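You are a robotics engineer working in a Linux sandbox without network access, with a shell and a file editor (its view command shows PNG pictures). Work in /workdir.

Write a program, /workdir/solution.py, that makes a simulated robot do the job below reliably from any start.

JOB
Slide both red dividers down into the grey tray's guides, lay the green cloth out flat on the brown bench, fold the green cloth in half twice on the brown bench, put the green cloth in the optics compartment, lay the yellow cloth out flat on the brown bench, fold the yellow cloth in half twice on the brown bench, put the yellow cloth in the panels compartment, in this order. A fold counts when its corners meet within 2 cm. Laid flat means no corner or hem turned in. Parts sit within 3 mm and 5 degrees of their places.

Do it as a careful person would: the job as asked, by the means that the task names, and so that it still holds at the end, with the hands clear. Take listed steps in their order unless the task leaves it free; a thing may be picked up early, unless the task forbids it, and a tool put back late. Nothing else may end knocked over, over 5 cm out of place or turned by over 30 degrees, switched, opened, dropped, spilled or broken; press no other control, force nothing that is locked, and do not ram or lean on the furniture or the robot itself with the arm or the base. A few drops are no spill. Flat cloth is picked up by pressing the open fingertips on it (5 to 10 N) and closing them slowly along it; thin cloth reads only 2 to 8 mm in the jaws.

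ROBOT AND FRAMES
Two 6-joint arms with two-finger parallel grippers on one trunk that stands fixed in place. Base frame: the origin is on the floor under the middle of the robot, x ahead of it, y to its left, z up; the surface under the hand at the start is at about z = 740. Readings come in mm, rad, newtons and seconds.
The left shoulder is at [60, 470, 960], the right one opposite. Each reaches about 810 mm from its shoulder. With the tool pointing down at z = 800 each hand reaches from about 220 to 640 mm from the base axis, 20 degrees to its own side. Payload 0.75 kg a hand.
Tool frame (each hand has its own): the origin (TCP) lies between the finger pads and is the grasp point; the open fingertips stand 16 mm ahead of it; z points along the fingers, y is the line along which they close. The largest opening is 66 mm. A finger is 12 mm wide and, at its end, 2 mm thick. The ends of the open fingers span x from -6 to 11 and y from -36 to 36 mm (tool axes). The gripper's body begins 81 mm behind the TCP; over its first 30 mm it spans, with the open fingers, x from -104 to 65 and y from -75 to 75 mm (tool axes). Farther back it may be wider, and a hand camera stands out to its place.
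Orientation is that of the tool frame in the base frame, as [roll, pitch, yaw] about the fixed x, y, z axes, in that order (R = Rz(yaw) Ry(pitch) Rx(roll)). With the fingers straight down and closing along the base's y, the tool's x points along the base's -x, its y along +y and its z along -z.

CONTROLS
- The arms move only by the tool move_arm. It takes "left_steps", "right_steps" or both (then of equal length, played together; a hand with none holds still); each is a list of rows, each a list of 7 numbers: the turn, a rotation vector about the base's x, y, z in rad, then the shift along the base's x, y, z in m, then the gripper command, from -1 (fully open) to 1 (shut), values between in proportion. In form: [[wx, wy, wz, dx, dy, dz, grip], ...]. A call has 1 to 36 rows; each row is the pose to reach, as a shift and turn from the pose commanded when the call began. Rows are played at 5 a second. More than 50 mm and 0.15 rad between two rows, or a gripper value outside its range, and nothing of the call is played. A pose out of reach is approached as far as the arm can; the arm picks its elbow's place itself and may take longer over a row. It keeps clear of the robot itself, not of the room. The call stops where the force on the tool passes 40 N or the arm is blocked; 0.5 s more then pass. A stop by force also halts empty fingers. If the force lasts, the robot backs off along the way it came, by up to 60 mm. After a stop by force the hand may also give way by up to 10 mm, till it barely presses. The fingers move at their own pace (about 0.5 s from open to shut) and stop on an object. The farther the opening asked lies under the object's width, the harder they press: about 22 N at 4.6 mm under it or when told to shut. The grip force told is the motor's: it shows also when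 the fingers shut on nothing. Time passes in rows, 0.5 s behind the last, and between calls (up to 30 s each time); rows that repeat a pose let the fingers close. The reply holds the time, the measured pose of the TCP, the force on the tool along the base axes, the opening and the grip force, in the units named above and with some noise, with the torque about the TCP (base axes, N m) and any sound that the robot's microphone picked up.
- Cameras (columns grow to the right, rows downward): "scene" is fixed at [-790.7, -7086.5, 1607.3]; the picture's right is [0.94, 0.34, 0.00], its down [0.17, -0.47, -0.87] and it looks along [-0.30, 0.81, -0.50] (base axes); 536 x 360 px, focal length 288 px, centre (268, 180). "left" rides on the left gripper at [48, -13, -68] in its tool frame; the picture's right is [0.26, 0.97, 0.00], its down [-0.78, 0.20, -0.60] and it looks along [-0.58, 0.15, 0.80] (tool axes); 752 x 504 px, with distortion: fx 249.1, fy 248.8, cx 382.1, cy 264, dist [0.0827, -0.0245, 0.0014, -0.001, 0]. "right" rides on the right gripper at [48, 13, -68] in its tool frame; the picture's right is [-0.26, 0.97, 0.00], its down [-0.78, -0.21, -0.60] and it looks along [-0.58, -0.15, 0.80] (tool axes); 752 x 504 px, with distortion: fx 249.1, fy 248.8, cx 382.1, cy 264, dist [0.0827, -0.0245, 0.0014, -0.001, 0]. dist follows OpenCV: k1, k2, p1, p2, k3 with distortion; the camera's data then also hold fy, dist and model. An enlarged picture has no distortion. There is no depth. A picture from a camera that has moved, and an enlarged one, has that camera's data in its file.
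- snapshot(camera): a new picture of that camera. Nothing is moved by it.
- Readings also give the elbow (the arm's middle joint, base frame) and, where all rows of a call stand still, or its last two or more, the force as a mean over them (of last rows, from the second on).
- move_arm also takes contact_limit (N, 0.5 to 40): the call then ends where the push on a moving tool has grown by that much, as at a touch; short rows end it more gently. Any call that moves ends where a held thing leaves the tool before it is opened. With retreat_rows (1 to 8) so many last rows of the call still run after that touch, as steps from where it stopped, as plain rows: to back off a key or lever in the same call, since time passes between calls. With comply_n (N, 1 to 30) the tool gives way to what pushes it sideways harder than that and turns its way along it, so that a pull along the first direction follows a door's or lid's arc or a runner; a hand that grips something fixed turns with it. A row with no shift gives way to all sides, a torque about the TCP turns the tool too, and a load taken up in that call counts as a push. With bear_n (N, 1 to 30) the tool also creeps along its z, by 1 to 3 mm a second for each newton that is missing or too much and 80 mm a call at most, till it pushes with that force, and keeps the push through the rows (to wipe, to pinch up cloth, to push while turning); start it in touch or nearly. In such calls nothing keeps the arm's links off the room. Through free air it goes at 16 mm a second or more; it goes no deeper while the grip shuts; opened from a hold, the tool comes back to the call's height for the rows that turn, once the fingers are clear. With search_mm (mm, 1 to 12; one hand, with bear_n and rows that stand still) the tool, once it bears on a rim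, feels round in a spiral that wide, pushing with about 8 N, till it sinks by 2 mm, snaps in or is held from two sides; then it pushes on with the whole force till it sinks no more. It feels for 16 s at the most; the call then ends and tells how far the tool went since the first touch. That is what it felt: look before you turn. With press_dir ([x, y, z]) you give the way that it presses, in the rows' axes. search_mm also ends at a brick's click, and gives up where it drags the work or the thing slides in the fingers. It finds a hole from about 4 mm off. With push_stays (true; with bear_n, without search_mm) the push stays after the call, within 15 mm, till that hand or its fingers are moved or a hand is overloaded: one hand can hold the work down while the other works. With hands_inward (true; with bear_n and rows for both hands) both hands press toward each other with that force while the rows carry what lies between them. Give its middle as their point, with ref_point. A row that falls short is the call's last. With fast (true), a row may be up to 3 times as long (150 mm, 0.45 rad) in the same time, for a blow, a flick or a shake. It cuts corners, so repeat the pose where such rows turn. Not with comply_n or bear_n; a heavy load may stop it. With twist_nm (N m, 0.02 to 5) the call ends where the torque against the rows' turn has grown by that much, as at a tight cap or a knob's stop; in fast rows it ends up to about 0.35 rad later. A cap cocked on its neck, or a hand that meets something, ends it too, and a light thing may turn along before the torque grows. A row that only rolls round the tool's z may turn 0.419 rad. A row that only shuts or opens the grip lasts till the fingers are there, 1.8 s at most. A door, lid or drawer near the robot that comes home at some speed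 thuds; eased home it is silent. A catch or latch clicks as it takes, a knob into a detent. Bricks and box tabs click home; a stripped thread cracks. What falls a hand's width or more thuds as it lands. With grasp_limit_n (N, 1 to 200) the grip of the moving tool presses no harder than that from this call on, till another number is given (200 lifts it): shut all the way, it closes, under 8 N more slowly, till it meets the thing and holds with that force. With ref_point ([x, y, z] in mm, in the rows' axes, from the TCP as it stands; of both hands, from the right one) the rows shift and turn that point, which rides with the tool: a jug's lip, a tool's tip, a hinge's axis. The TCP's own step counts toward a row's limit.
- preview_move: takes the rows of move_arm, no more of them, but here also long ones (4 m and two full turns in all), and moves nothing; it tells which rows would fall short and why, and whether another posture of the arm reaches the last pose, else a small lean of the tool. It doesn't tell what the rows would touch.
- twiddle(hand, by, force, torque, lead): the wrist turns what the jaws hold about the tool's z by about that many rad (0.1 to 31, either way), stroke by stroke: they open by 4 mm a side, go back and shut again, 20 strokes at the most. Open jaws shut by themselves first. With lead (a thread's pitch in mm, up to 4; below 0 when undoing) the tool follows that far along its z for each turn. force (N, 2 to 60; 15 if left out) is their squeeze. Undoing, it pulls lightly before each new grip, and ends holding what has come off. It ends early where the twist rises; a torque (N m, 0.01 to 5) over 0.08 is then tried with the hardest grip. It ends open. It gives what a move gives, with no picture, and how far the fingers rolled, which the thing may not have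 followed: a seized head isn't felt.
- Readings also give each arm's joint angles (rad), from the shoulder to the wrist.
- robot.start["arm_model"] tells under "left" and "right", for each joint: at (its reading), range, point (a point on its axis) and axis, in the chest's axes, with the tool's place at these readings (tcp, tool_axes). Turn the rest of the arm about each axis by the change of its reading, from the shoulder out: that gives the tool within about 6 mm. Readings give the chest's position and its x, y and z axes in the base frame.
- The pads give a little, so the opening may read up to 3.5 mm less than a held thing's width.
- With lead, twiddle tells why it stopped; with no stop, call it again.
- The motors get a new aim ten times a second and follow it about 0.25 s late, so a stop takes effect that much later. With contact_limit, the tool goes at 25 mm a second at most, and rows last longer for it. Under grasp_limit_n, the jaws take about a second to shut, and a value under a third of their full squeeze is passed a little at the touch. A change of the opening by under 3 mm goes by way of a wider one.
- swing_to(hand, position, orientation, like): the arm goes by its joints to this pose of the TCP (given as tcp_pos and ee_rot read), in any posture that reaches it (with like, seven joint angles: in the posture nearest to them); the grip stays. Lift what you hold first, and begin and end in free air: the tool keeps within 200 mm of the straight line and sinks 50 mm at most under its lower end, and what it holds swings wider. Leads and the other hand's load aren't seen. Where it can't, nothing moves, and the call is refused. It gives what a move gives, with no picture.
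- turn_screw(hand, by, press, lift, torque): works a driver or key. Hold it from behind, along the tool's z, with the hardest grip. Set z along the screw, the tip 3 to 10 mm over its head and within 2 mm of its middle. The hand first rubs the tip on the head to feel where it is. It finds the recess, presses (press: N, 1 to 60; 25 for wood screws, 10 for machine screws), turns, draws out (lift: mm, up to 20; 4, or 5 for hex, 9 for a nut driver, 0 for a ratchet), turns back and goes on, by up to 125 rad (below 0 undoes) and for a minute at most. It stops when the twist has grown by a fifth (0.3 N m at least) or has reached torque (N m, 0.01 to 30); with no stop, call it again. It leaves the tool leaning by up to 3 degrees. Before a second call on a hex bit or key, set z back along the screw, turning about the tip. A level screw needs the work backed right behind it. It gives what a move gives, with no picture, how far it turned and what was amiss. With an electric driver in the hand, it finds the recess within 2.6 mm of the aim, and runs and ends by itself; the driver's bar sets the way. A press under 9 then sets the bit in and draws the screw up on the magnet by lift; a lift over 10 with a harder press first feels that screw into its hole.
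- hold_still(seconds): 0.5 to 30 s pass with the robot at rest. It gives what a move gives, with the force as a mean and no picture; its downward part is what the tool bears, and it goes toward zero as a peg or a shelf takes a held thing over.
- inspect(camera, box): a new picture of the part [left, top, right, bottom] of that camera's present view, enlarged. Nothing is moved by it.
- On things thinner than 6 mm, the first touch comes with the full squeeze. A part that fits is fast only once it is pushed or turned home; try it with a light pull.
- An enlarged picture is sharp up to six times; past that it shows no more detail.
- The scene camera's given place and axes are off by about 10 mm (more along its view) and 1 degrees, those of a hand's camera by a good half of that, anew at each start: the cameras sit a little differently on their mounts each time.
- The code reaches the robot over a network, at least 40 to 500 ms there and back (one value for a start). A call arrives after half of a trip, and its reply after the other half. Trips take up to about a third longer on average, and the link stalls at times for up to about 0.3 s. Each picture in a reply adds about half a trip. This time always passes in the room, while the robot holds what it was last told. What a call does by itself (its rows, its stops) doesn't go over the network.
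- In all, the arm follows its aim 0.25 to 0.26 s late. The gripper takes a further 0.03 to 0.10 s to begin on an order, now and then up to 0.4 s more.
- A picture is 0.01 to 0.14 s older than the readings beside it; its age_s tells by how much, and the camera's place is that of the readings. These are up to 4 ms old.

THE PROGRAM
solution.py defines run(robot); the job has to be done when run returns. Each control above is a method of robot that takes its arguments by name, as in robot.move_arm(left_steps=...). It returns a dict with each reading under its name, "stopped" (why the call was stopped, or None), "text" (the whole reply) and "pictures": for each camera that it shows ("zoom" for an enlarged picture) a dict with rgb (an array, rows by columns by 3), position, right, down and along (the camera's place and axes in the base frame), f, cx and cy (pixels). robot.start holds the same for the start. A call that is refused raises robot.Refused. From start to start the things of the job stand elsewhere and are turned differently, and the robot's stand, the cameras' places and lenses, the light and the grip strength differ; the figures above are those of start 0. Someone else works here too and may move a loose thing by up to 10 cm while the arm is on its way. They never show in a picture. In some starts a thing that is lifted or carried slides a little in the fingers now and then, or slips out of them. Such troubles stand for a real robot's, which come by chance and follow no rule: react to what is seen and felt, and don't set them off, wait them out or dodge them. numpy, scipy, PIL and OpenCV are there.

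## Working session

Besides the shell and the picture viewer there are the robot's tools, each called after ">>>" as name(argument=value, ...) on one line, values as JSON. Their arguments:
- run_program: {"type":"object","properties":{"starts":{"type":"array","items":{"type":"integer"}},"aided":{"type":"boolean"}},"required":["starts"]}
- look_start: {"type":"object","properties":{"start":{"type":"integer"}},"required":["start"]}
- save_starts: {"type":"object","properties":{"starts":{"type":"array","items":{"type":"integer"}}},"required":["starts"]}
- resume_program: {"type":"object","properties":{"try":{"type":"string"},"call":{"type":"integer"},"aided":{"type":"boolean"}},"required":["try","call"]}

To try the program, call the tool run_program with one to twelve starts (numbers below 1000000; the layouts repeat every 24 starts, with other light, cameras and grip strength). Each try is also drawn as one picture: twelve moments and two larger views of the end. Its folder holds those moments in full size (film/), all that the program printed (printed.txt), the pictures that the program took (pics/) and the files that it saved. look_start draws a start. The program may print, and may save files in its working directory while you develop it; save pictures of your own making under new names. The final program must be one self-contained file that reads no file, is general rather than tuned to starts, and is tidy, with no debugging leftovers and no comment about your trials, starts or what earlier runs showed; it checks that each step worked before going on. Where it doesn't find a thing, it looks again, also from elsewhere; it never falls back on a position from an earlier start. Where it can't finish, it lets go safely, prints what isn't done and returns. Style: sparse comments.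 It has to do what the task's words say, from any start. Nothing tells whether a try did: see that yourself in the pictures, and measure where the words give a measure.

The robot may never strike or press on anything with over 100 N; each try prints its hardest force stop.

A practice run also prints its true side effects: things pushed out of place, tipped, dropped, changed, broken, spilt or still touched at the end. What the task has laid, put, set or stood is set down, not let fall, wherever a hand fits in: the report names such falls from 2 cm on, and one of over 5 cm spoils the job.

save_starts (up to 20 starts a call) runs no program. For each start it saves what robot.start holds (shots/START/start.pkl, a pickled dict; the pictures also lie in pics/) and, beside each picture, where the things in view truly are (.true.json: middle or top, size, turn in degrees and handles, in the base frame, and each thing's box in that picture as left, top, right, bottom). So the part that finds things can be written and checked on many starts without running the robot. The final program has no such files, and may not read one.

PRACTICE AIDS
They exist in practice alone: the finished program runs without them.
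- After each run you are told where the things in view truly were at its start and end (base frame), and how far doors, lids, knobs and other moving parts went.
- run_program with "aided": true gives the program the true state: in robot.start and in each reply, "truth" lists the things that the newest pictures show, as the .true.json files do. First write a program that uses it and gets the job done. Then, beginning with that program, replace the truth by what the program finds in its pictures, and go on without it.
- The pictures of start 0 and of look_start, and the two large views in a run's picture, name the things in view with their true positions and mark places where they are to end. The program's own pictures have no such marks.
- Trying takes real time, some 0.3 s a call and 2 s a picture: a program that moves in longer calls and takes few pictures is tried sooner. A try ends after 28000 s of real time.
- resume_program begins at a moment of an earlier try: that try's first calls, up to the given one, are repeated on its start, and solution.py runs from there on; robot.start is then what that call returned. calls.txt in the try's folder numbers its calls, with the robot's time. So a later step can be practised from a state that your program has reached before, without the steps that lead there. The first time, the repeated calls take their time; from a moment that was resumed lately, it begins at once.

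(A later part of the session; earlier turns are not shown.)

```bash
cd /workdir; cat src/p9*; cat dev/dbg.py; cat dev/x12.py dev/x27.py
```

```text
MOST_LAYS = 24
END_SHARE = 0.5
END_STEPS, PACK_STEPS = (4.0, 4.0), (3.0, 2.0)


class ClothWork:
    """Spreads, folds and stows one cloth."""

    def __init__(self, cell, colour, views):
        self.cell, self.colour, self.hands = cell, colour, Hands(cell)
        self.edge = cell.scene.bench.corners()[:, 0].min()
        self.where = Sheet(views, colour, cell.scene.tray, cell.scene.bench.centre, reach=(400, 650), cell=4, height=10).centre
        self.random = np.random.default_rng(0)
        # Where the hands last let go, and how likely it was a corner that they held.
        self.marks = []

    def beside_tray(self, width):
        """The y nearest to the robot's middle at which something this wide lies clear of the tray."""
        return max(self.cell.scene.tray.corners()[:, 1].max() + 25 + width / 2, 0)

    @property
    def place(self):
        """The middle of the flat cloth."""
        return vec(max(self.edge + 13, 280) + CLOTH_SIDE / 2, self.beside_tray(CLOTH_SIDE))

    def look(self, reach=230):
        """The cloth as both cameras see it from above."""
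        cell = self.cell
        for _ in range(3):
            target = raised(self.where)
            cell.go({arm: (*cell.viewpoint(arm, target), MAX_OPENING) for arm in cell.arms}, rest=1)
            around = raised(self.where + reach * direction(np.arange(8) * np.pi / 4))
            views = [cell.snap(arm, around if reach < 400 else None) for arm in cell.arms]
            sheet = Sheet(views, self.colour, cell.scene.tray, self.where)
            inside = norm(sheet.outline - self.where).max() < reach + 10
            self.where = sheet.centre
            if inside or sheet.sure.mean() > 0.97:
                break
            reach = 400
        trace_sheet(self, sheet)  #dbg
        return sheet

    def on_bench(self, xy):
        return self.cell.scene.bench.clearance(xy) < -20 and xy[0] > 262

    def rated_tips(self, sheet):
        """The tips. What hung lowest is a corner, and now lies farthest from where the hands let go."""
        first = []
        if self.marks:
            offsets = sheet.outline - self.marks[0][0]
            first = [np.argmax(offsets[:, 0] if len(self.marks) > 1 else norm(offsets))]
        tips = sheet.tips(*first)
        for tip in tips:
            tip.held = False
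        for xy, trust in self.marks:
            tip = min(tips, key=lambda tip: norm(tip.xy - xy))
            if norm(tip.xy - xy) < 60:
                tip.trust, tip.held = max(0.8 * trust, 0.25) * np.interp(tip.angle, [1.8, 2.4], [1, 0.4]), True
        if first:
            tips[0].trust = np.interp(tips[0].angle, [1.9, 2.5], [1, 0.5])
        return [tip for tip in tips if sheet.sure[tip.index]][:7]

    def choose_pair(self, sheet, doubt):
        """Grips at the two tips that are most likely the ends of one hem."""
        options, doubled = [], sheet.cover < 0.56
        for a, b in permutations(self.rated_tips(sheet), 2):
            length, stray = norm(b.xy - a.xy), sheet.waviness(a, b)
            # A square corner of a doubled cloth may be two corners.
            grips = [(top_grip if doubled and tip.angle > 1.25 and not tip.held else tip_grip)(tip) for tip in (a, b)]
            worth = a.trust * b.trust * np.interp(length, [120, 200, 245, 280, 310], [0, 0.7, 1, 1, 0.6])
            if a.held and b.held:
                worth *= 0.3 if doubled else 0.8
            flaws = stray / 30 + abs(length - CLOTH_SIDE) / 40 + np.maximum(vec(a.angle, b.angle) - 1.75, 0).sum()
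            if flaws < 2:
                worth = max(worth, (2 - flaws) * (1 if doubled else 0.5))
                if min(a.angle, b.angle) > 1.0 and not doubled:
                    options.append((worth + 2 - flaws - 0.3 * (a.held + b.held), hem_grips(sheet, a.index, b.index)))
            options.append((worth, grips))
        options = [(worth * np.exp(doubt * self.random.normal()), grips) for worth, grips in options
                   if worth > 0 and all(self.on_bench(grip.xy) for grip in grips)]
        for worth, grips in sorted(options, key=lambda option: -option[0])[:10]:
            choices = [dict(zip(self.cell.arms, order)) for order in (grips, grips[::-1])
                       if unit(order[0].xy - order[1].xy)[1] > -0.35]
            plans = [(plan[0], choice) for choice in choices for plan in [self.hands.plan(choice)] if plan]
            if plans:
                trace("pair", worth, [(g.xy.round().tolist(), g.opening, round(float(g.trust), 2)) for g in grips])  #dbg
                return min(plans, key=lambda plan: plan[0])[1]
        return None

    def lay(self, grips, sheet):
        """Lifts the cloth with both hands and lays it down toward the robot."""
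        cell, hands = self.cell, self.hands
        by_hem = grips[cell.left].scoops
        hands.take(grips, sheet if by_hem else None)
        trace_cloth(self, "took")  #dbg
        self.marks = []
        yaws = hands.lift_pair(raised((FLING_START, self.place[1]), 300))
        hands.check_hold(grips)
        if by_hem:
            yaws = {arm: -arm.side * np.pi / 2 for arm in yaws}
        hands.stretch(CLOTH_SIDE - 2 * CORNER_INSET if by_hem else 1.4 * CLOTH_SIDE)
        hands.check_hold(grips)
        y = self.beside_tray(norm(cell.left.tip - cell.right.tip) + 2 * CORNER_INSET)
        hands.fling(y, self.place[0] - CLOTH_SIDE / 2 + (15 if by_hem else 25), yaws)
        trace_cloth(self, "laid")  #dbg
        self.marks = [(arm.tip[:2], grips[arm].trust) for arm in cell.arms]
        self.where = vec(self.place[0], y)
        hands.release(cell.arms, vec(-1, 0), 12)

    def lift_by_tip(self, sheet, arm, missed=0):
        """Takes a tip with one hand, or a heap by its middle, and lifts the cloth clear of the bench."""
        tips = sorted(self.rated_tips(sheet), key=lambda tip: -tip.trust * norm(tip.xy - sheet.centre) * self.random.uniform(1, 1.3))
        grips = [(top_grip if missed % 2 or tip.angle > 1.3 else tip_grip)(tip) for tip in tips]
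        heap = [Grip(xy, across(direction(arm.bearing(xy))), 60, 0.3)
                for xy in [sheet.centre] + [(sheet.centre + tip.xy) / 2 for tip in tips]]
        for grip in heap + grips if missed > 1 else grips + heap:
            if self.on_bench(grip.xy) and self.hands.plan({arm: grip}):
                break
        else:
            raise Failure(f"the {self.colour} cloth is out of reach")
        self.hands.take({arm: grip})
        self.marks = []
        inward = arm.shoulder[:2] + direction(arm.bearing(arm.tip)) * np.clip(norm((arm.tip - arm.shoulder)[:2]), 330, 560)
        inward[0] = max(inward[0], self.edge + 60)
        self.cell.move({arm: [self.hands.held_pose(arm, raised(arm.tip, 170), *yaw_and_lean(arm.pose[1])),
                              self.hands.held_pose(arm, raised(inward, 365), arm.bearing(arm.tip))]}, step=30)
        self.hands.check_hold([arm])

    def draw_out(self, arm):
        """Lays the cloth that hangs from this hand out in a line that both hands reach."""
        cell, hands, way = self.cell, self.hands, vec(0, arm.side)
        start = vec(self.place[0] - 5, self.beside_tray(200) - 85 if arm is cell.left else self.beside_tray(400) + 130)
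        top = raised(start, 365)
        cell.move({arm: [hands.held_pose(arm, raised(arm.tip, 365), arm.bearing(arm.tip)), hands.held_pose(arm, top, arm.bearing(top))],
                   cell.other(arm): [(*cell.viewpoint(cell.other(arm), raised(start, 110), height=300, back=350), MAX_OPENING)]},
                  step=30, rest=3)
        hands.check_hold([arm])
        length = np.clip(hang_length(cell.snap(cell.other(arm)), self.colour, arm.tip), 170, 360)
        trace("hang", length)  #dbg
        path = [(0, min(length + 15, 365)), (25, length - 20), (0.6 * length, 0.42 * length), (length, 30), (length + 25, 8)]
        cell.move({arm: [hands.held_pose(arm, raised(start + way * far, height), arm.bearing(start), -0.4 * way * far / length)
                         for far, height in path]}, step=22, rest=1)
        self.marks = [(arm.tip[:2], 0.6)]
        self.where = start + way * (length / 2 + 25)
        hands.release([arm], way)

    def make_room(self, other_cloth):
        """Moves this cloth out of the way of the work on the other one."""
        cell, arm = self.cell, self.cell.left
        zones = [Box(raised(self.place + [100, 0]), np.eye(3), [265, 170, 1]), Box(raised(self.place + [-20, 140]), np.eye(3), [90, 200, 1])]
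        for attempt in range(5):
            sheet = self.look()
            if min(zone.clearance(sheet.outline).min() for zone in zones) > 15 - 10 * attempt:
                return
            grid = Plan(cell.scene.bench.centre, (350, 600), 15).xy.reshape(-1, 2)
            grid = grid[np.abs(norm(grid - arm.shoulder[:2]) - 490) < 130]
            room = np.min([zone.clearance(grid) for zone in zones]
                          + [norm(grid - other_cloth) - 90, -cell.scene.bench.clearance(grid)], 0)
            goal = grid[np.argmax(np.minimum(room, 150) - 0.05 * norm(grid - self.place))]
            trace("park", goal, room.max())  #dbg
            try:
                self.lift_by_tip(sheet, arm, attempt)
                cell.move({arm: [self.hands.held_pose(arm, raised(goal, height), arm.bearing(goal))
                                 for height in (365, 365, 365, 200, 20)]}, step=22, rest=1)
                self.where = goal
            except Failure as failure:
                trace_failure(failure)  #dbg
            self.put_down()

    def lies_flat(self, sheet):
        corners = quadrangle(sheet.outline)
        gaps = norm(sheet.outline[:, None] - corners).min(0)
        return sheet.cover > 0.96 and np.abs(side_lengths(corners) - CLOTH_SIDE).max() < 10 and gaps.max() < 9 \
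            and norm(sheet.centre - self.place) < 25

    def spread(self):
        """Lifts and lays the cloth till it lies flat."""
        cell, best, stale, missed = self.cell, 0.0, 0, 0
        for _ in range(MOST_LAYS):
            sheet = self.look()
            if sheet.cover > 0.9 and self.lies_flat(sheet):
                return sheet
            best, stale = (sheet.cover, 0) if sheet.cover > best + 0.03 else (best, stale + 1)
            overhangs = cell.scene.bench.clearance(sheet.outline).max() > -3 and sheet.cover < 0.8
            try:
                grips = None if overhangs or sheet.cover < 0.7 and stale > 4 or sheet.cover < 0.33 and not self.marks else self.choose_pair(sheet, 0.1 * stale + 0.3 * missed)
                if grips:
                    self.lay(grips, sheet)
                else:
                    arm = cell.left if sheet.centre[1] > -60 else cell.right
                    self.lift_by_tip(sheet, arm, missed + overhangs)
                    self.draw_out(arm)
                    best = 0.0
                missed = 0
            except Failure as failure:
                trace_failure(failure)  #dbg
                missed += 1
                self.put_down()
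        raise Failure(f"the {self.colour} cloth doesn't lie flat")

    def put_down(self):
        """Lowers whatever the hands hold to the bench, and lets go."""
        cell, hands = self.cell, self.hands
        holding = [arm for arm in cell.arms if hands.holds(arm)]
        with suppress(Failure):
            if len(holding) == 1 and holding[0].tip[2] > BENCH_Z + 150:
                return self.draw_out(holding[0])
        if holding:
            self.where = np.mean([arm.tip[:2] for arm in holding], 0)
            with suppress(Failure):
                cell.move({arm: [hands.held_pose(arm, raised(arm.tip, 14), *yaw_and_lean(arm.pose[1]))] for arm in holding}, step=22)
        cell.let_go()

    def turn_over(self, goals, way, lean, floor, corrected):
        """Carries the held edge in an arc, like a page, till the hands are at their goals; lets go there.

        Past the top of the arc, the function corrected tells how the layer below has moved.
        """
        cell, hands, half = self.cell, self.hands, norm(way) / 2
        starts, outward = {arm: yaw_and_lean(arm.pose[1]) for arm in goals}, unit(way)

        def arc(arm, steps):
            yaw, leaning = starts[arm]
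            mirrored = yaw - 2 * wrap(yaw - heading(across(way)), np.pi)
            aside = np.clip(leaning @ across(outward), -0.3, 0.3) * across(outward)
            return [hands.held_pose(arm, raised(goals[arm] - (1 - share) * way, max(height * half, floor)), yaw + share * (mirrored - yaw),
                                    leaning + share * (aside - leaning) - lean * outward * np.interp(share, [0.6, 0.95], [0, 1]), wanted=0.3)
                    for share, height in steps]

        cell.move({arm: arc(arm, [(0.14, 0.4), (0.3, 0.58), (0.5, 0.8), (0.62, 0.68)]) for arm in goals}, step=14, rest=1)
        hands.check_hold(goals)
        goals = corrected()
        paths = {arm: arc(arm, [(0.72, 0.56), (0.875, 0.33), (1, 0)]) for arm in goals}
        cell.move(paths, step=14, rest=1)
        hands.check_hold(goals)
        cell.settle({arm: path[-1] for arm, path in paths.items()}, within=2, tries=1)
        trace_cloth(self, "turned")  #dbg
        hands.release(goals, outward)
        trace_cloth(self, "released")  #dbg
        hands.smooth({arm: goal - 6 * outward for arm, goal in goals.items()}, outward)

    def first_fold(self, sheet):
        """Lays the far hem on the near one."""
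        far_left, near_left, near_right, far_right = quadrangle(sheet.outline)
        along = unit(near_left - near_right)
        left, right = self.cell.arms
        ends = (norm(sheet.outline - corner).argmin() for corner in (far_right, far_left))
        self.hands.take(dict(zip((right, left), hem_grips(sheet, *ends))), sheet)
        trace_cloth(self, "took")  #dbg
        corners = {left: near_left, right: near_right}
        goals = {arm: corner - arm.side * CORNER_INSET * along - HEM_OVERHANG * across(along) for arm, corner in corners.items()}

        def corrected():
            fits = {arm: sheet.motion_seen([self.cell.snap(arm)], corner, 60, [8, 8, 0.05]) for arm, corner in corners.items()}
            return {arm: moved(goals[arm]) if misfit < 3 else goals[arm] for arm, (moved, misfit) in fits.items()}

        self.turn_over(goals, across(along) * (CLOTH_SIDE - 2 * HEM_OVERHANG), 0.6, 10, corrected)
        self.where = (near_left + near_right) / 2 - across(along) * CLOTH_SIDE / 4

    def second_fold(self, sheet):
        """Draws the doubled cloth within the right hand's reach and lays its right end on the left one."""
        cell, (watcher, arm) = self.cell, self.cell.arms
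        far_left, near_left, near_right, far_right = quadrangle(sheet.outline)
        end, other_end = near_right + END_SHARE * (far_right - near_right), near_left + END_SHARE * (far_left - near_left)
        outward = unit(end - other_end)
        self.hands.take({arm: scoop(end, outward, END_DEPTH, steps=END_STEPS)}, sheet)
        trace_cloth(self, "took")  #dbg
        goal = other_end + END_OVERHANG * outward
        draw = next(d for d in range(0, 250, 10) if norm(goal + d * outward - arm.shoulder[:2]) < 575) * outward
        cell.move({arm: [(raised(arm.tip, 46), arm.pose[1]), (raised(arm.tip[:2] + draw, 46), arm.pose[1])],
                   watcher: [cell.viewpoint(watcher, raised(other_end + draw), height=300, back=200)]}, step=12, rest=1)
        trace_cloth(self, f"drawn {draw}")  #dbg

        def measured(shift):
            view = cell.snap(watcher, raised(other_end + shift + 120 * direction(np.arange(8) * np.pi / 4)))
            moved, misfit = sheet.motion_seen([view], other_end, 100, [10, 10, 0.1], shift)
            if misfit > 4:
                raise Failure("the lower half has moved")
            self.where = moved(other_end + outward * CLOTH_SIDE / 4)
            return moved

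        moved = measured(draw)
        self.turn_over({arm: moved(goal)}, moved(goal) - moved(end - 20 * outward), 0.0, 13,
                       lambda: {arm: measured(moved(other_end) - other_end)(goal)})

    def stow(self, sheet, goal):
        """Takes the folded cloth where all its layers are creased and draws it over the tray's rim into the compartment."""
        cell, hands, arm = self.cell, self.hands, self.cell.right
        far_left, near_left, near_right, far_right = quadrangle(sheet.outline)
        outward, way = unit(far_left + far_right - near_left - near_right), -cell.scene.tray.R[:2, 1] * np.sign(cell.scene.tray.R[1, 1])
        hands.take({arm: scoop((far_left + far_right) / 2, outward, PACK_DEPTH, vec(0, 1), steps=PACK_STEPS)}, sheet)
        trace_cloth(self, "took")  #dbg
        start, (yaw, lean) = arm.tip[:2], yaw_and_lean(arm.pose[1])
        length, turned = CLOTH_SIDE / 2 - PACK_OVERHANG, yaw + wrap(heading(way) - heading(outward))
        rim, end = goal - way * TRAY_HALF[1], goal + way * (CLOTH_SIDE / 4 - PACK_OVERHANG + 10)
        path = [(start, 0.5 * length, yaw, lean), (start - outward * 0.15 * length, length, yaw, lean),
                (start - outward * 0.2 * length, length + 60, yaw, lean), (rim - way * 35, length + 60, turned, 0 * way)]
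        cell.move({arm: [hands.held_pose(arm, raised(xy, height), *turn) for xy, height, *turn in path]}, step=16, rest=2)
        trace_cloth(self, "hanging")  #dbg
        trace_watch(self, "hang")  #dbg
        hands.check_hold([arm])
        path = [(rim - way * 35, length + 14), (rim, length + 8), (rim + way * 45, 85), (rim + way * 90, 48), (end - way * 8, 24), (end, 17)]
        cell.move({arm: [hands.held_pose(arm, raised(xy, height), turned) for xy, height in path]}, step=10, rest=1)
        trace_cloth(self, "laid")  #dbg
        hands.release([arm], way, 0)
import pickle as _pk, time as _tm, os as _os
np.set_printoptions(precision=2, suppress=True, linewidth=200)
_LOG = {"t": 0.0, "n": 0, "t0": _tm.time(), "pics": 0, "out": None, "truth": None}
def trace(*a):
    if _LOG["out"] is None: _LOG["out"] = open(_os.environ.get("TRACE", "out.txt"), "a")
    print(f"[{_LOG['t']:.0f}s c{_LOG['n']} r{_tm.time()-_LOG['t0']:.0f}]", *[round(float(x), 2) if isinstance(x, (float, np.floating)) else x for x in a], file=_LOG["out"], flush=True)
def _rec(*a):
    with open("rec.pkl", "ab") as f: _pk.dump(a, f)
def trace_call(steps, options):
    _rec("call", steps, options)
def trace_reply(m, reply):
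    _LOG["t"] = reply["time_s"]; _LOG["n"] += 1
    _rec("reply", {k: v for k, v in reply.items() if k != "pictures"})
    if reply["stopped"]: trace("STOP", reply["stopped"][:110])
    for line in reply["text"].splitlines():
        if "sound" in line or "heard" in line or "short" in line or "reach" in line: trace("TEXT", line[:200])
def trace_view(view, reply, tag):
    _LOG["n"] += 1; _LOG["pics"] += 1; _LOG["truth"] = reply.get("truth")
    view.id = _LOG["n"]
    _rec("view", _LOG["n"], tag, view.arm.name, dict(K=view.K, dist=view.dist, told=view.told, p=view.p, R=view.R, q=view.arm.q, width=view.width, mount=view.arm.mount), reply.get("truth"))
def truth(name):
    return [t for t in _LOG["truth"] or [] if t["name"] == name]
def trace_image(name, im):
    cv2.imwrite(f"d_{_LOG['n']:04d}_{name}.png", im)
def trace_box(view, *boxes):
    im = view.rgb[..., ::-1].copy()
    for box, col in zip(boxes[::-1], [(0, 255, 0), (255, 200, 0)]):
        c = box.corners()
        for i, j in box.outline(view.p):
            px = view.project(np.linspace(c[i], c[j], 20)); cv2.polylines(im, [np.rint(px * 16).astype(np.int32)], False, col, 1, cv2.LINE_AA, 4)
    cv2.imwrite(f"d_{_LOG['n']:04d}_box.jpg", im)
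def true_cloth(colour):
    t = truth(colour + ' cloth')
    return (np.array(t[0]['own_corners']) + _LOG.get('off', 0), t[0]['lies_open'], t[0]['top_z']) if t else None
def trace_truth(tag, colour):
    t = true_cloth(colour)
    trace(tag, *([(t[0] - [0, 0, 740]).round().astype(int).tolist(), t[1], t[2] - 740] if t else ['no truth']))
def trace_cloth(work, tag):
    if not _LOG.get('aided'): return
    c = work.cell
    arms = [a for a in c.arms if a.opening == 0] or c.arms
    c.snap(arms[0])
    trace_truth(tag + ' ' + ' '.join(f"{a.name[0]}{(a.tip - [0, 0, 740]).round().astype(int).tolist()}w{a.width}" for a in arms), work.colour)
def trace_sheet(work, sh):
    ims = []
    for v in sh.views:
        px = v.project(raised(sh.plan.xy, 2)).astype(np.float32)
        ims.append(cv2.remap(v.rgb[..., ::-1], px[..., 0], px[..., 1], cv2.INTER_LINEAR))
    im = np.max(ims, 0).copy()
    cv2.polylines(im, [np.rint(sh.plan.cells(sh.outline)).astype(np.int32)], True, (255, 255, 255), 1)
    for t in sh.tips()[:7]: cv2.circle(im, tuple(int(x) for x in sh.plan.cells(t.xy)), int(2 + 8 * t.trust), (0, 0, 255), 1)
    t = true_cloth(work.colour)
    if t:
        for p in t[0]: cv2.drawMarker(im, tuple(int(x) for x in sh.plan.cells(p)), (255, 0, 0), cv2.MARKER_CROSS, 7, 1)
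    cx, cy = np.clip(sh.plan.cells(sh.centre).astype(int), 150, im.shape[0] - 150)
    cv2.imwrite(f"d_{_LOG['n']:04d}_sheet.jpg", np.rot90(im[cy - 150:cy + 150, cx - 150:cx + 150][::-1], 1))
    try:
        q = quadrangle(sh.outline)
        trace(f"look {work.colour} area {sh.cover:.3f} sure {sh.sure.mean():.2f} sides", side_lengths(q).round(), 'gaps', norm(sh.outline[:, None] - q).min(0).round(1), q.round().astype(int).tolist())
    except Exception as e: trace('look', sh.cover, repr(e))
    trace_truth('   truth', work.colour)
def trace_start(robot, c):
    b = [t for t in robot.start.get('truth', []) if t['name'] == 'brown bench']
    _LOG['aided'] = 'truth' in robot.start
    if b: _LOG['off'] = np.r_[c.scene.bench.centre[:2] - b[0]['top'][:2], 0]
    _pk.dump(({a.name: (a.errors, a.mount, a.told_mount) for a in c.arms}, [(b.centre, b.R, b.half) for b in (c.scene.bench, c.scene.tray)], _LOG.get('off')), open('state.pkl', 'wb'))
class _Proxy:
    def __init__(s, robot, start): s.r, s.start = robot, start
    def __getattr__(s, k): return getattr(s.r, k)
def resumed(robot, base):
    st = int(base.split('start')[-1])
    c = Cell(_Proxy(robot, _pk.load(open(f'/workdir/shots/{st}/start.pkl', 'rb'))))
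    arms, boxes, _LOG['off'] = _pk.load(open(f'/workdir/runs/{base}/state.pkl', 'rb'))
    _LOG['aided'] = True
    for a in c.arms:
        a.errors, a.mount, a.told_mount = arms[a.name]; a.read(robot.start); a.aimed = a.fine_q
        a.opening = 0 if a.width < 14 else a.width
    c.scene = Scene.__new__(Scene); c.scene.bench, c.scene.tray = [Box(*b) for b in boxes]
    _pk.dump((arms, boxes, _LOG['off']), open('state.pkl', 'wb'))
    return c
def next_job():
    L = open('/workdir/dev/queue.txt').read().splitlines()
    open('/workdir/dev/queue.txt', 'w').write('\n'.join(L[1:]))
    return L[0]
def result(*a):
    print(_os.path.basename(_os.getcwd()), *a, file=open('/workdir/dev/results.txt', 'a'), flush=True)

def I(a): return np.rint(a).astype(int).tolist()
def spread_of(colour):
    t = true_cloth(colour)
    if t is None: return 'no truth'
    p = t[0]; d = norm(p[:, None] - p)
    return f"max {d.max():.0f} pairs {np.sort(d[np.triu_indices(4, 1)])[:2].round()} open {t[1]} top {t[2] - 740}"

def trace_failure(f):
    import traceback
    trace("FAIL", f, '<', ' '.join(f"{x.name}" for x in traceback.extract_tb(f.__traceback__)[1:]))
def lay_variant(work, way, far, near): return way

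def trace_miss(h, grips):
    for a in grips:
        if not h.holds(a): trace_image('miss', h.cell.snap(a).rgb[..., ::-1])
def work_on(c, colour, where):
    w = ClothWork.__new__(ClothWork)
    w.cell, w.colour, w.hands, w.edge, w.where, w.marks = c, colour, Hands(c), c.scene.bench.corners()[:, 0].min(), vec(*where), []
    w.random = np.random.default_rng(0)
    return w
def watch(c, arm, target, height=260, back=330):
    pose=c.viewpoint(arm, raised(target, 20), height=height, back=back); old=c.rest_pose
    c.rest_pose=lambda a: pose if a is arm else old(a)
    def shot(tag, where=target, r=110):
        pts=np.vstack([raised(np.array(where)[:2]+r*direction(np.arange(8)*np.pi/4),z) for z in (0,50)])
        trace_image('w'+tag, c.snap(arm, pts).rgb[..., ::-1])
    return shot

def trace_watch(work, tag, r=130):
    if not _LOG.get('watch'): return
    c = work.cell; arm = c.left if c.left.opening else c.right; p = c.other(arm).tip
    pose = c.viewpoint(arm, p - 50 * UP, height=260, back=330)
    c.go({arm: pose}, rest=1)
    trace_image('w' + tag, c.snap(arm, np.vstack([raised(p[:2] + r * direction(np.arange(8) * np.pi / 4), z) for z in (0, p[2] - 740)])).rgb[..., ::-1])
MOST_LAYS=12
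def run(robot):
    c=Cell(robot); views=c.survey(); trace_start(robot,c)
    views=[views[i] for i in (0,1,8,9,14,15,16,17)]
    DividerWork(c,views).run()
    c.let_go()
    g,y=ClothWork(c,'green',views),ClothWork(c,'yellow',views)
    y.make_room(g.where)
    for k,w in enumerate((g,y)):
        sheet=w.spread(); trace('RES flat',spread_of(w.colour))
        try:
            w.first_fold(sheet); sheet=w.look(190); trace('RES F1',spread_of(w.colour))
            w.second_fold(sheet); sheet=w.look(150); trace('RES F2',spread_of(w.colour))
            t=c.scene.tray; goal=sorted([t.centre[:2]+s*112*t.R[:2,0] for s in (1,-1)],key=lambda p:p[0])[k]
            w.stow(sheet,goal); c.look_into_tray(); trace('RES stow',spread_of(w.colour)); trace_truth('END '+str(I(goal)),w.colour)
        except Failure as f: trace('RES FAIL',f); trace_failure(f); w.put_down(); return
    c.let_go()
MOST_LAYS=12
def now(c,colour):
    c.snap(c.left); t=true_cloth(colour); return t[0]-[0,0,740]
def scoop_trials(c,w,k0,n):
    h=w.hands; V=[(30,(1.7,.6)),(30,(2.5,1.)),(36,(4,4)),(30,(1.,2.5)),(26,(4,4))]
    for k in range(n):
        d,st=V[(k0+k)%5]; arm=c.arms[k%2]; sheet=w.look(190); fl,nl,nr,fr=quadrangle(sheet.outline)
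        n_,f_=(nl,fl) if arm is c.left else (nr,fr); out=unit(nl+fl-nr-fr)*arm.side; share=(.5,.38,.62)[k//2%3]
        edge,_=sheet.edge(norm(sheet.outline-(n_+share*(f_-n_))).argmin())
        t0=true_cloth(w.colour)[0]-[0,0,740]; two=np.argsort(norm(t0[:,:2]-n_))[:2]
        if norm(t0[two[0]]-t0[two[1]])>45: trace('RES strip spoiled'); return
        tries=[]; pinch=h.pinch; h.pinch=lambda *a:(tries.append(1),pinch(*a))
        try: h.take({arm:scoop(edge,out,d,steps=st)},sheet)
        except Failure as f: trace('RES scoop',d,st,'failed',f); w.put_down(); continue
        finally: h.pinch=pinch
        p0,R=arm.pose
        c.move({arm:[(raised(p0[:2]-12*out,45),R),(raised(p0[:2]-40*out,75),R)]},step=14,rest=1)
        trace_image(f'up{k}',c.snap(arm).rgb[...,::-1]); t=true_cloth(w.colour)[0]-[0,0,740]
        trace('RES scoop',k,arm.name[0],d,st,len(tries),'z',I(t[two,2]),'dist',I(norm(t[two]-(arm.tip-[0,0,740]))-norm(t0[two,:2]-edge)),'apart',I(norm(t0[two[0]]-t0[two[1]])),I(norm(t[two[0]]-t[two[1]])))
        c.move({arm:[(raised(p0[:2]-5*out,45),R),(raised(edge-12*out,11),R)]},step=12,rest=1)
        h.release([arm],out); h.smooth({arm:edge-24*out},out)
def run(robot):
    c=Cell(robot); views=c.survey(); trace_start(robot,c)
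    views=[views[i] for i in (0,1,8,9,14,15,16,17)]
    DividerWork(c,views).run()
    c.let_go()
    g,y=ClothWork(c,'green',views),ClothWork(c,'yellow',views)
    y.make_room(g.where)
    w=g
    sheet=w.spread(); trace('RES flat',spread_of(w.colour))
    w.first_fold(sheet); sheet=w.look(190); trace('RES F1',spread_of(w.colour))
    scoop_trials(c,w,int(_os.getcwd().split('start')[-1]),10)
```

```bash
cd /workdir; cat dev/sheets.py; python dev/sheets.py 13 140 056_start0 056_start1 056_start2 056_start3 056_start9 056_start12
```

```text
import sys,glob,cv2,numpy as np,re
# sheets.py cols size run[:from:to] ...
cols,size=int(sys.argv[1]),int(sys.argv[2]); tiles=[]
for a in sys.argv[3:]:
    r,*k=a.split(':'); fs=sorted(glob.glob(f'/workdir/runs/{r}/d_*sheet.jpg'))[slice(*[int(x) if x else None for x in k]) if k else slice(None)]
    log=open(f'/workdir/runs/{r}/out.txt').read().splitlines()
    for f in fs:
        n=int(re.search(r'd_(\d+)',f).group(1)); im=cv2.resize(cv2.imread(f),(size,size),interpolation=cv2.INTER_AREA)
        i=next((i for i,l in enumerate(log) if f' c{n} ' in l and 'look' in l),None); tag=''
        if i is not None:
            m=re.search(r'area (\S+)',log[i]); tag=m.group(1)[1:4] if m else ''
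            for l in log[i+1:]:
                if '] look' in l: break
                if '] pair' in l: tag+=' '+'/'.join(x for x in re.findall(r'\], ([\d]+)[.\d]*,',l))
                if '] hang' in l: tag+=' D'
                if 'FAIL' in l: tag+=' X'
        for c,w in (((0,0,0),3),((255,255,255),1)): cv2.putText(im,f'{n} {tag}',(2,12),0,0.42,c,w,cv2.LINE_AA)
        tiles.append(im)
    while len(tiles)%cols: tiles.append(np.zeros((size,size,3),np.uint8))
cv2.imwrite('/tmp/a.png',np.vstack([np.hstack(tiles[i:i+cols]) for i in range(0,len(tiles),cols)]))
```

View /tmp/a.png

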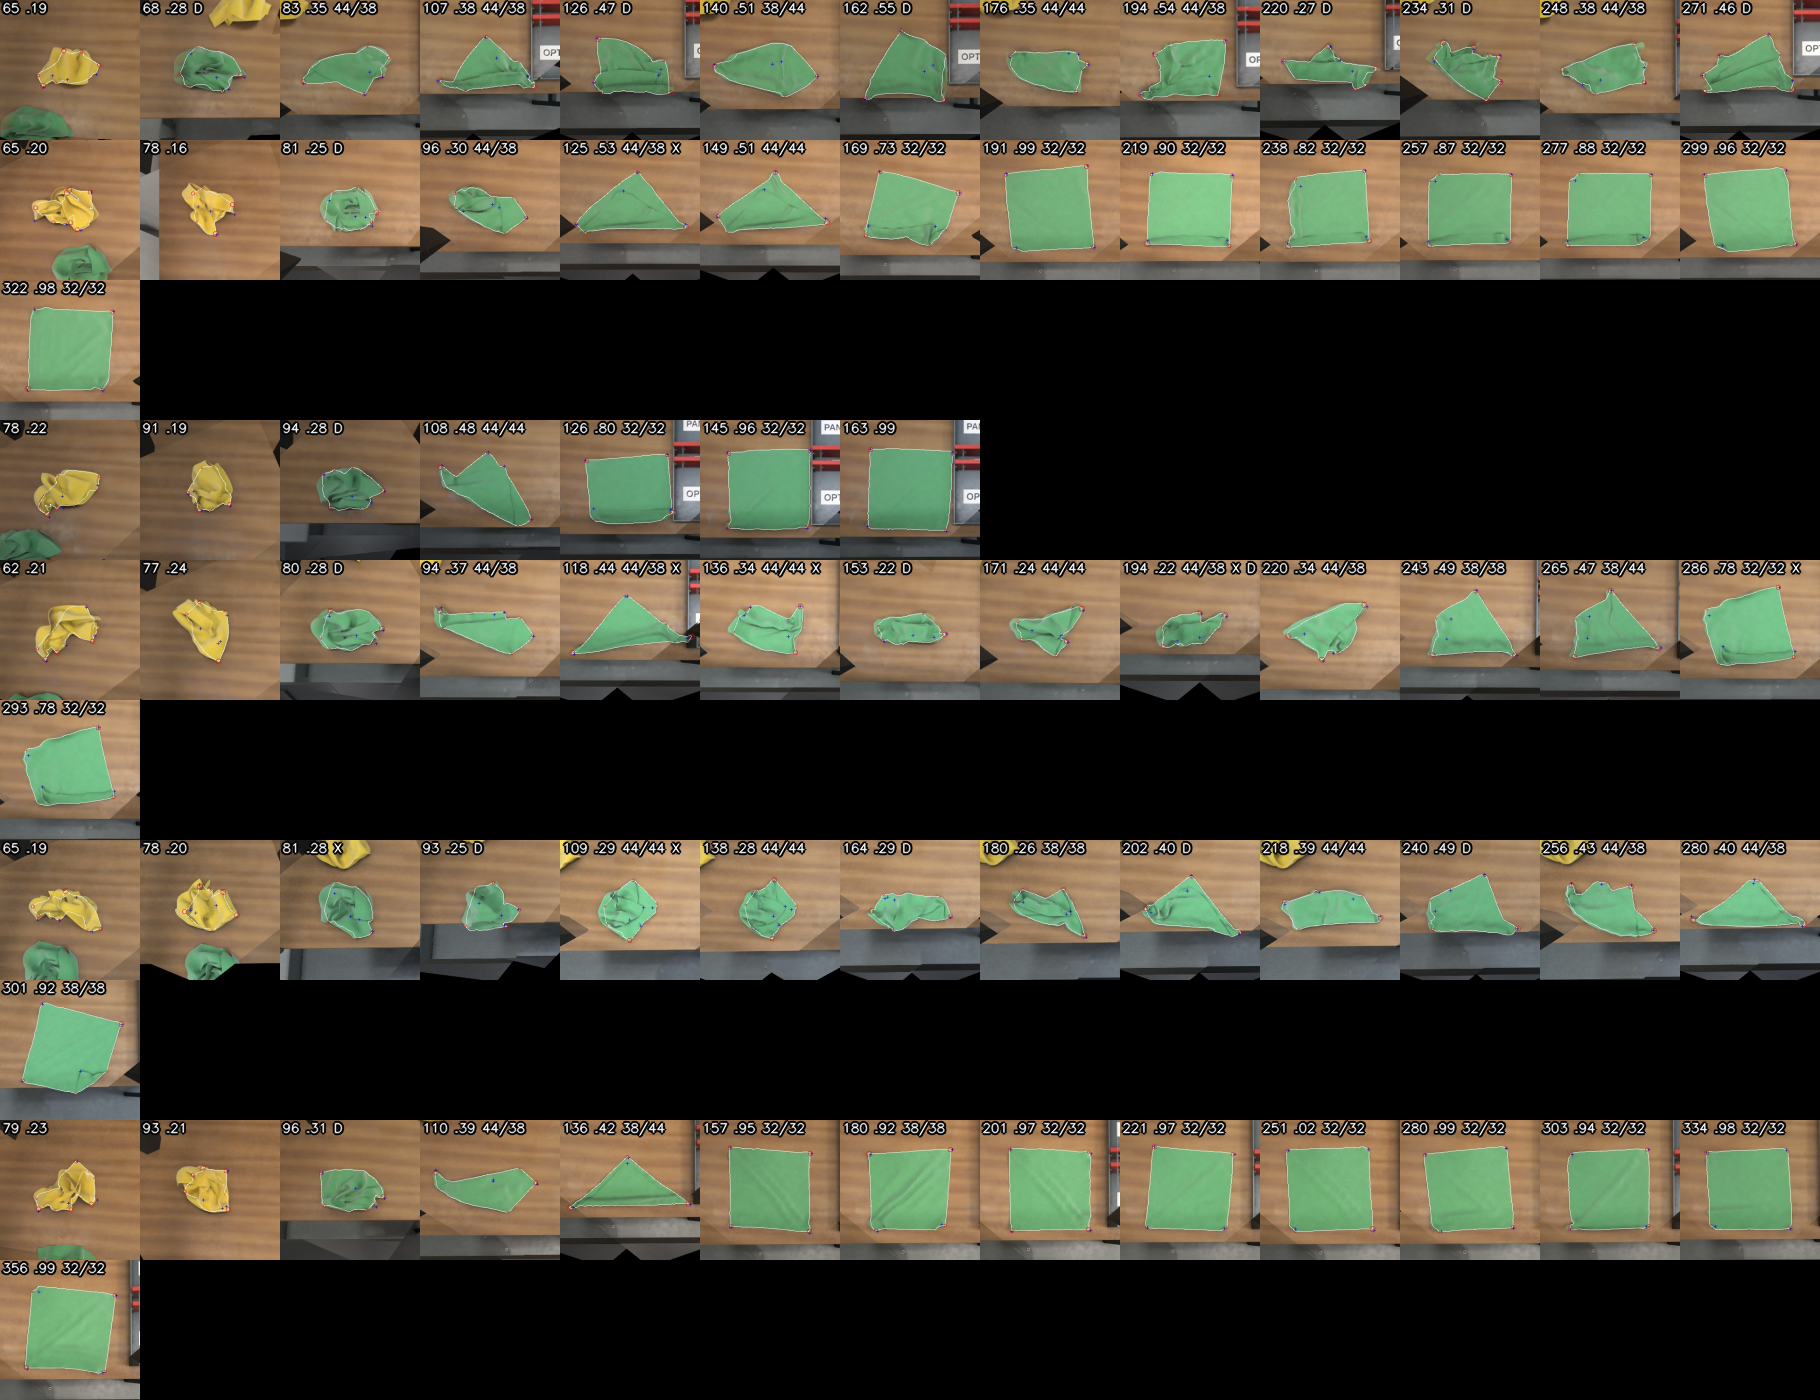

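```bash
cd /workdir; python dev/sheets.py 6 300 056_start0:1 ; grep -E "pair|hang|FAIL|stretch|took|laid|lifted|look g" runs/056_start0/out.txt | cut -c1-190 | head -90
```

```text
[104s c68 r91] look green area 0.280 sure 1.00 sides [127. 161. 116. 166.] gaps [14.4 22.7  7.5 20.8] [[516, 449], [400, 498], [367, 341], [471, 289]]
[117s c74 r107] took [('l', 1.9, 56, 0.3)]
[127s c77 r124] hang 238.5
[140s c83 r144] look green area 0.353 sure 1.00 sides [138. 211. 165. 205.] gaps [25.3  5.1  2.  32. ] [[496, 123], [396, 218], [360, 10], [496, -82]]
[140s c83 r145] pair 0.44 [([463.0, -25.0], 44, 1.0), ([396.0, 199.0], 38, 0.48)]
[157s c90 r175] took [('l', 1.9, -64, 0.3), ('r', 2.6, 84, 0.3)]
[157s c91 r176] took l[397, 198, 21]w1.9 r[462, -28, 12]w2.6 [[437, -15, 1], [411, -46, 21], [392, 207, 19], [361, 3, 2]] 0.3 40.0
[162s c92 r188] lifted 1 [ 16. -81.  69.] 235.74 1.9 2.6
[167s c98 r201] stretch 301.29 299.98 1.9 2.6
[173s c102 r216] laid l[322, 174, 10]w1.9 r[320, -128, 11]w2.6 [[341, -141, 16], [465, -17, 9], [321, 183, 10], [396, -45, 3]] 0.38 29.0
[181s c107 r225] look green area 0.388 sure 1.00 sides [ 67. 241. 246. 205.] gaps [ 0.7  0.4 23.7  7.4] [[309, 105], [292, 40], [308, -200], [474, -18]]
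[181s c107 r225] pair 0.68 [([429.0, -22.0], 44, 1.0), ([313.0, -162.0], 38, 0.8)]
[195s c112 r250] took [('l', 1.9, -58, 0.3), ('r', 2.6, 108, 0.3)]
[195s c113 r251] took l[426, -20, 12]w1.9 r[308, -163, 17]w2.6 [[325, -162, 11], [448, -22, 2], [322, 132, 5], [389, -65, 2]] 0.41 33.0
[198s c114 r271] lifted 1 [-39. -18. 138.] 185.57 1.9 2.6
[201s c117 r282] stretch 205.83 203.75 1.9 2.6
[207s c121 r297] laid l[323, 101, 9]w1.9 r[323, -102, 10]w2.6 [[344, -79, 14], [345, 113, 2], [470, 111, 1], [364, -86, 1]] 0.42 27.0
[215s c126 r307] look green area 0.477 sure 0.81 sides [179. 235. 130. 223.] gaps [12.2  5.9  3.6 20.5] [[468, 114], [289, 115], [279, -120], [407, -100]]
[230s c131 r331] took [('l', 2.6, -88, 0.3)]
[237s c134 r344] hang 257.74
[250s c140 r365] look green area 0.512 sure 1.00 sides [218. 307. 153. 205.] gaps [19.7 35.3 18.7 50.6] [[507, 93], [397, 281], [320, -17], [446, -103]]
[250s c140 r365] pair 0.34 [([417.0, 235.0], 38, 0.48), ([362.0, 19.0], 44, 0.05)]
[269s c147 r391] took [('l', 1.9, -109, 0.3), ('r', 3.0, -6, 0.3)]
[269s c148 r392] took l[417, 238, 17]w1.9 r[361, 17, 15]w3.0 [[427, 59, 1], [421, 248, 14], [434, 19, 4], [378, -63, 7]] 0.45 38.0
[273s c149 r399] lifted 1 [-14. -95.   7.] 227.92 1.9 3.0
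[277s c153 r406] stretch 258.22 255.93 1.9 3.0
[283s c157 r419] laid l[322, 134, 9]w1.9 r[322, -125, 11]w3.0 [[494, -9, 17], [324, 144, 9], [386, -96, 2], [375, -82, 4]] 0.51 33.0
[290s c162 r428] look green area 0.552 sure 0.93 sides [222. 242. 155. 173.] gaps [19.4  0.8  3.6 16.6] [[503, 11], [302, 102], [291, -139], [446, -153]]
[305s c167 r448] took [('l', 1.9, -33, 0.45)]
[312s c170 r461] hang 279.35
[325s c176 r484] look green area 0.352 sure 1.00 sides [ 81. 207. 143. 242.] gaps [ 5.1 15.1  9.4 32.5] [[456, 241], [375, 236], [321, 36], [459, -1]]
[325s c176 r484] pair 0.23 [([412.0, 36.0], 44, 1.0), ([426.0, 213.0], 44, 0.15)]
[338s c181 r505] took [('l', 3.3, -120, 0.3), ('r', 1.9, 55, 0.3)]
[338s c182 r507] took l[426, 214, 17]w3.3 r[409, 35, 13]w1.9 [[416, 236, 26], [462, 72, 1], [442, -5, 1], [443, 33, 2]] 0.3 44.0
[342s c183 r516] lifted 1 [  -5. -115.   61.] 179.88 3.3 1.9
[344s c185 r520] stretch 186.32 183.81 3.3 1.9
[350s c189 r547] laid l[330, 92, 14]w3.7 r[324, -94, 9]w1.9 [[315, 109, 15], [435, 101, 1], [491, -125, 1], [360, -89, 8]] 0.5 42.0
[357s c194 r558] look green area 0.540 sure 1.00 sides [167. 236. 184. 229.] gaps [18.5  4.4  2.9 12.6] [[458, 92], [295, 128], [305, -108], [487, -135]]
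[357s c194 r558] pair 0.36 [([422.0, 63.0], 44, 0.5), ([314.0, -94.0], 38, 0.73)]
[370s c200 r577] took [('l', 1.9, -109, 0.3), ('r', 1.9, 36, 0.3)]
[370s c201 r578] took l[420, 68, 14]w1.9 r[312, -95, 17]w1.9 [[290, 135, 1], [432, 88, 30], [453, -135, 1], [366, -87, 14]] 0.5 40.0
[374s c202 r587] lifted 1 [-33. -76.  69.] 195.53 1.9 1.9
[383s c211 r612] stretch 310.24 308.14 1.9 1.9
[389s c215 r628] laid l[322, 181, 10]w1.9 r[324, -128, 9]w1.9 [[388, 33, 39], [317, 200, 30], [358, -5, 8], [345, -71, 32]] 0.25 39.0
[397s c220 r638] look green area 0.277 sure 0.94 sides [128. 227.  95. 309.] gaps [65.5  6.9  2.3 31.8] [[422, 172], [301, 130], [283, -97], [370, -133]]
[419s c225 r690] took [('l', 2.6, -84, 0.45)]
[425s c228 r704] hang 221.83
[438s c234 r734] look green area 0.319 sure 1.00 sides [ 85. 233. 160. 176.] gaps [ 9.3 10.4 24.2  5.2] [[479, 185], [406, 227], [260, 45], [418, 20]]
[451s c239 r757] took [('l', 2.2, 14, 0.3)]
[458s c242 r776] hang 212.54
[472s c248 r803] look green area 0.388 sure 1.00 sides [132. 175. 138. 248.] gaps [ 1.1  1.6  6.9 11.3] [[428, 197], [344, 94], [387, -75], [518, -34]]
[472s c248 r803] pair 1.04 [([474.0, -15.0], 44, 0.27), ([421.0, 183.0], 38, 0.48)]
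[486s c256 r835] took [('l', 1.9, -105, 0.3), ('r', 1.9, 43, 0.3)]
[486s c257 r836] took l[419, 185, 17]w1.9 r[472, -19, 14]w1.9 [[387, 79, 13], [364, 153, 1], [383, -73, 1], [426, -64, 1]] 0.37 47.0
[490s c258 r848] lifted 1 [  14. -120.   29.] 210.48 1.9 1.9
[494s c262 r856] stretch 242.91 240.09 1.9 1.9
[500s c266 r874] laid l[321, 123, 9]w1.9 r[323, -121, 8]w1.9 [[397, 72, 8], [341, 131, 1], [458, -84, 1], [334, -157, 15]] 0.42 21.0
[507s c271 r884] look green area 0.469 sure 0.83 sides [125. 301. 173. 185.] gaps [ 2.4 21.9  6.2  1.4] [[378, 78], [269, 140], [304, -158], [461, -86]]
[524s c276 r907] took [('l', 1.9, -45, 0.6)]
[531s c279 r920] hang 289.75
```

View /tmp/a.png

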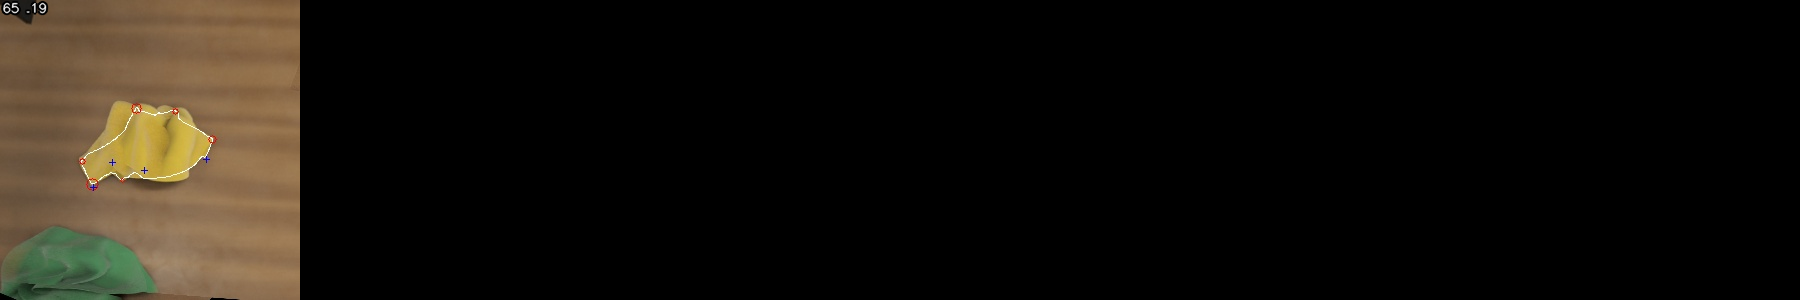

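```bash
cd /workdir; python dev/sheets.py 6 300 056_start0:1: 056_start3:2:
```

```text
(no output)
```

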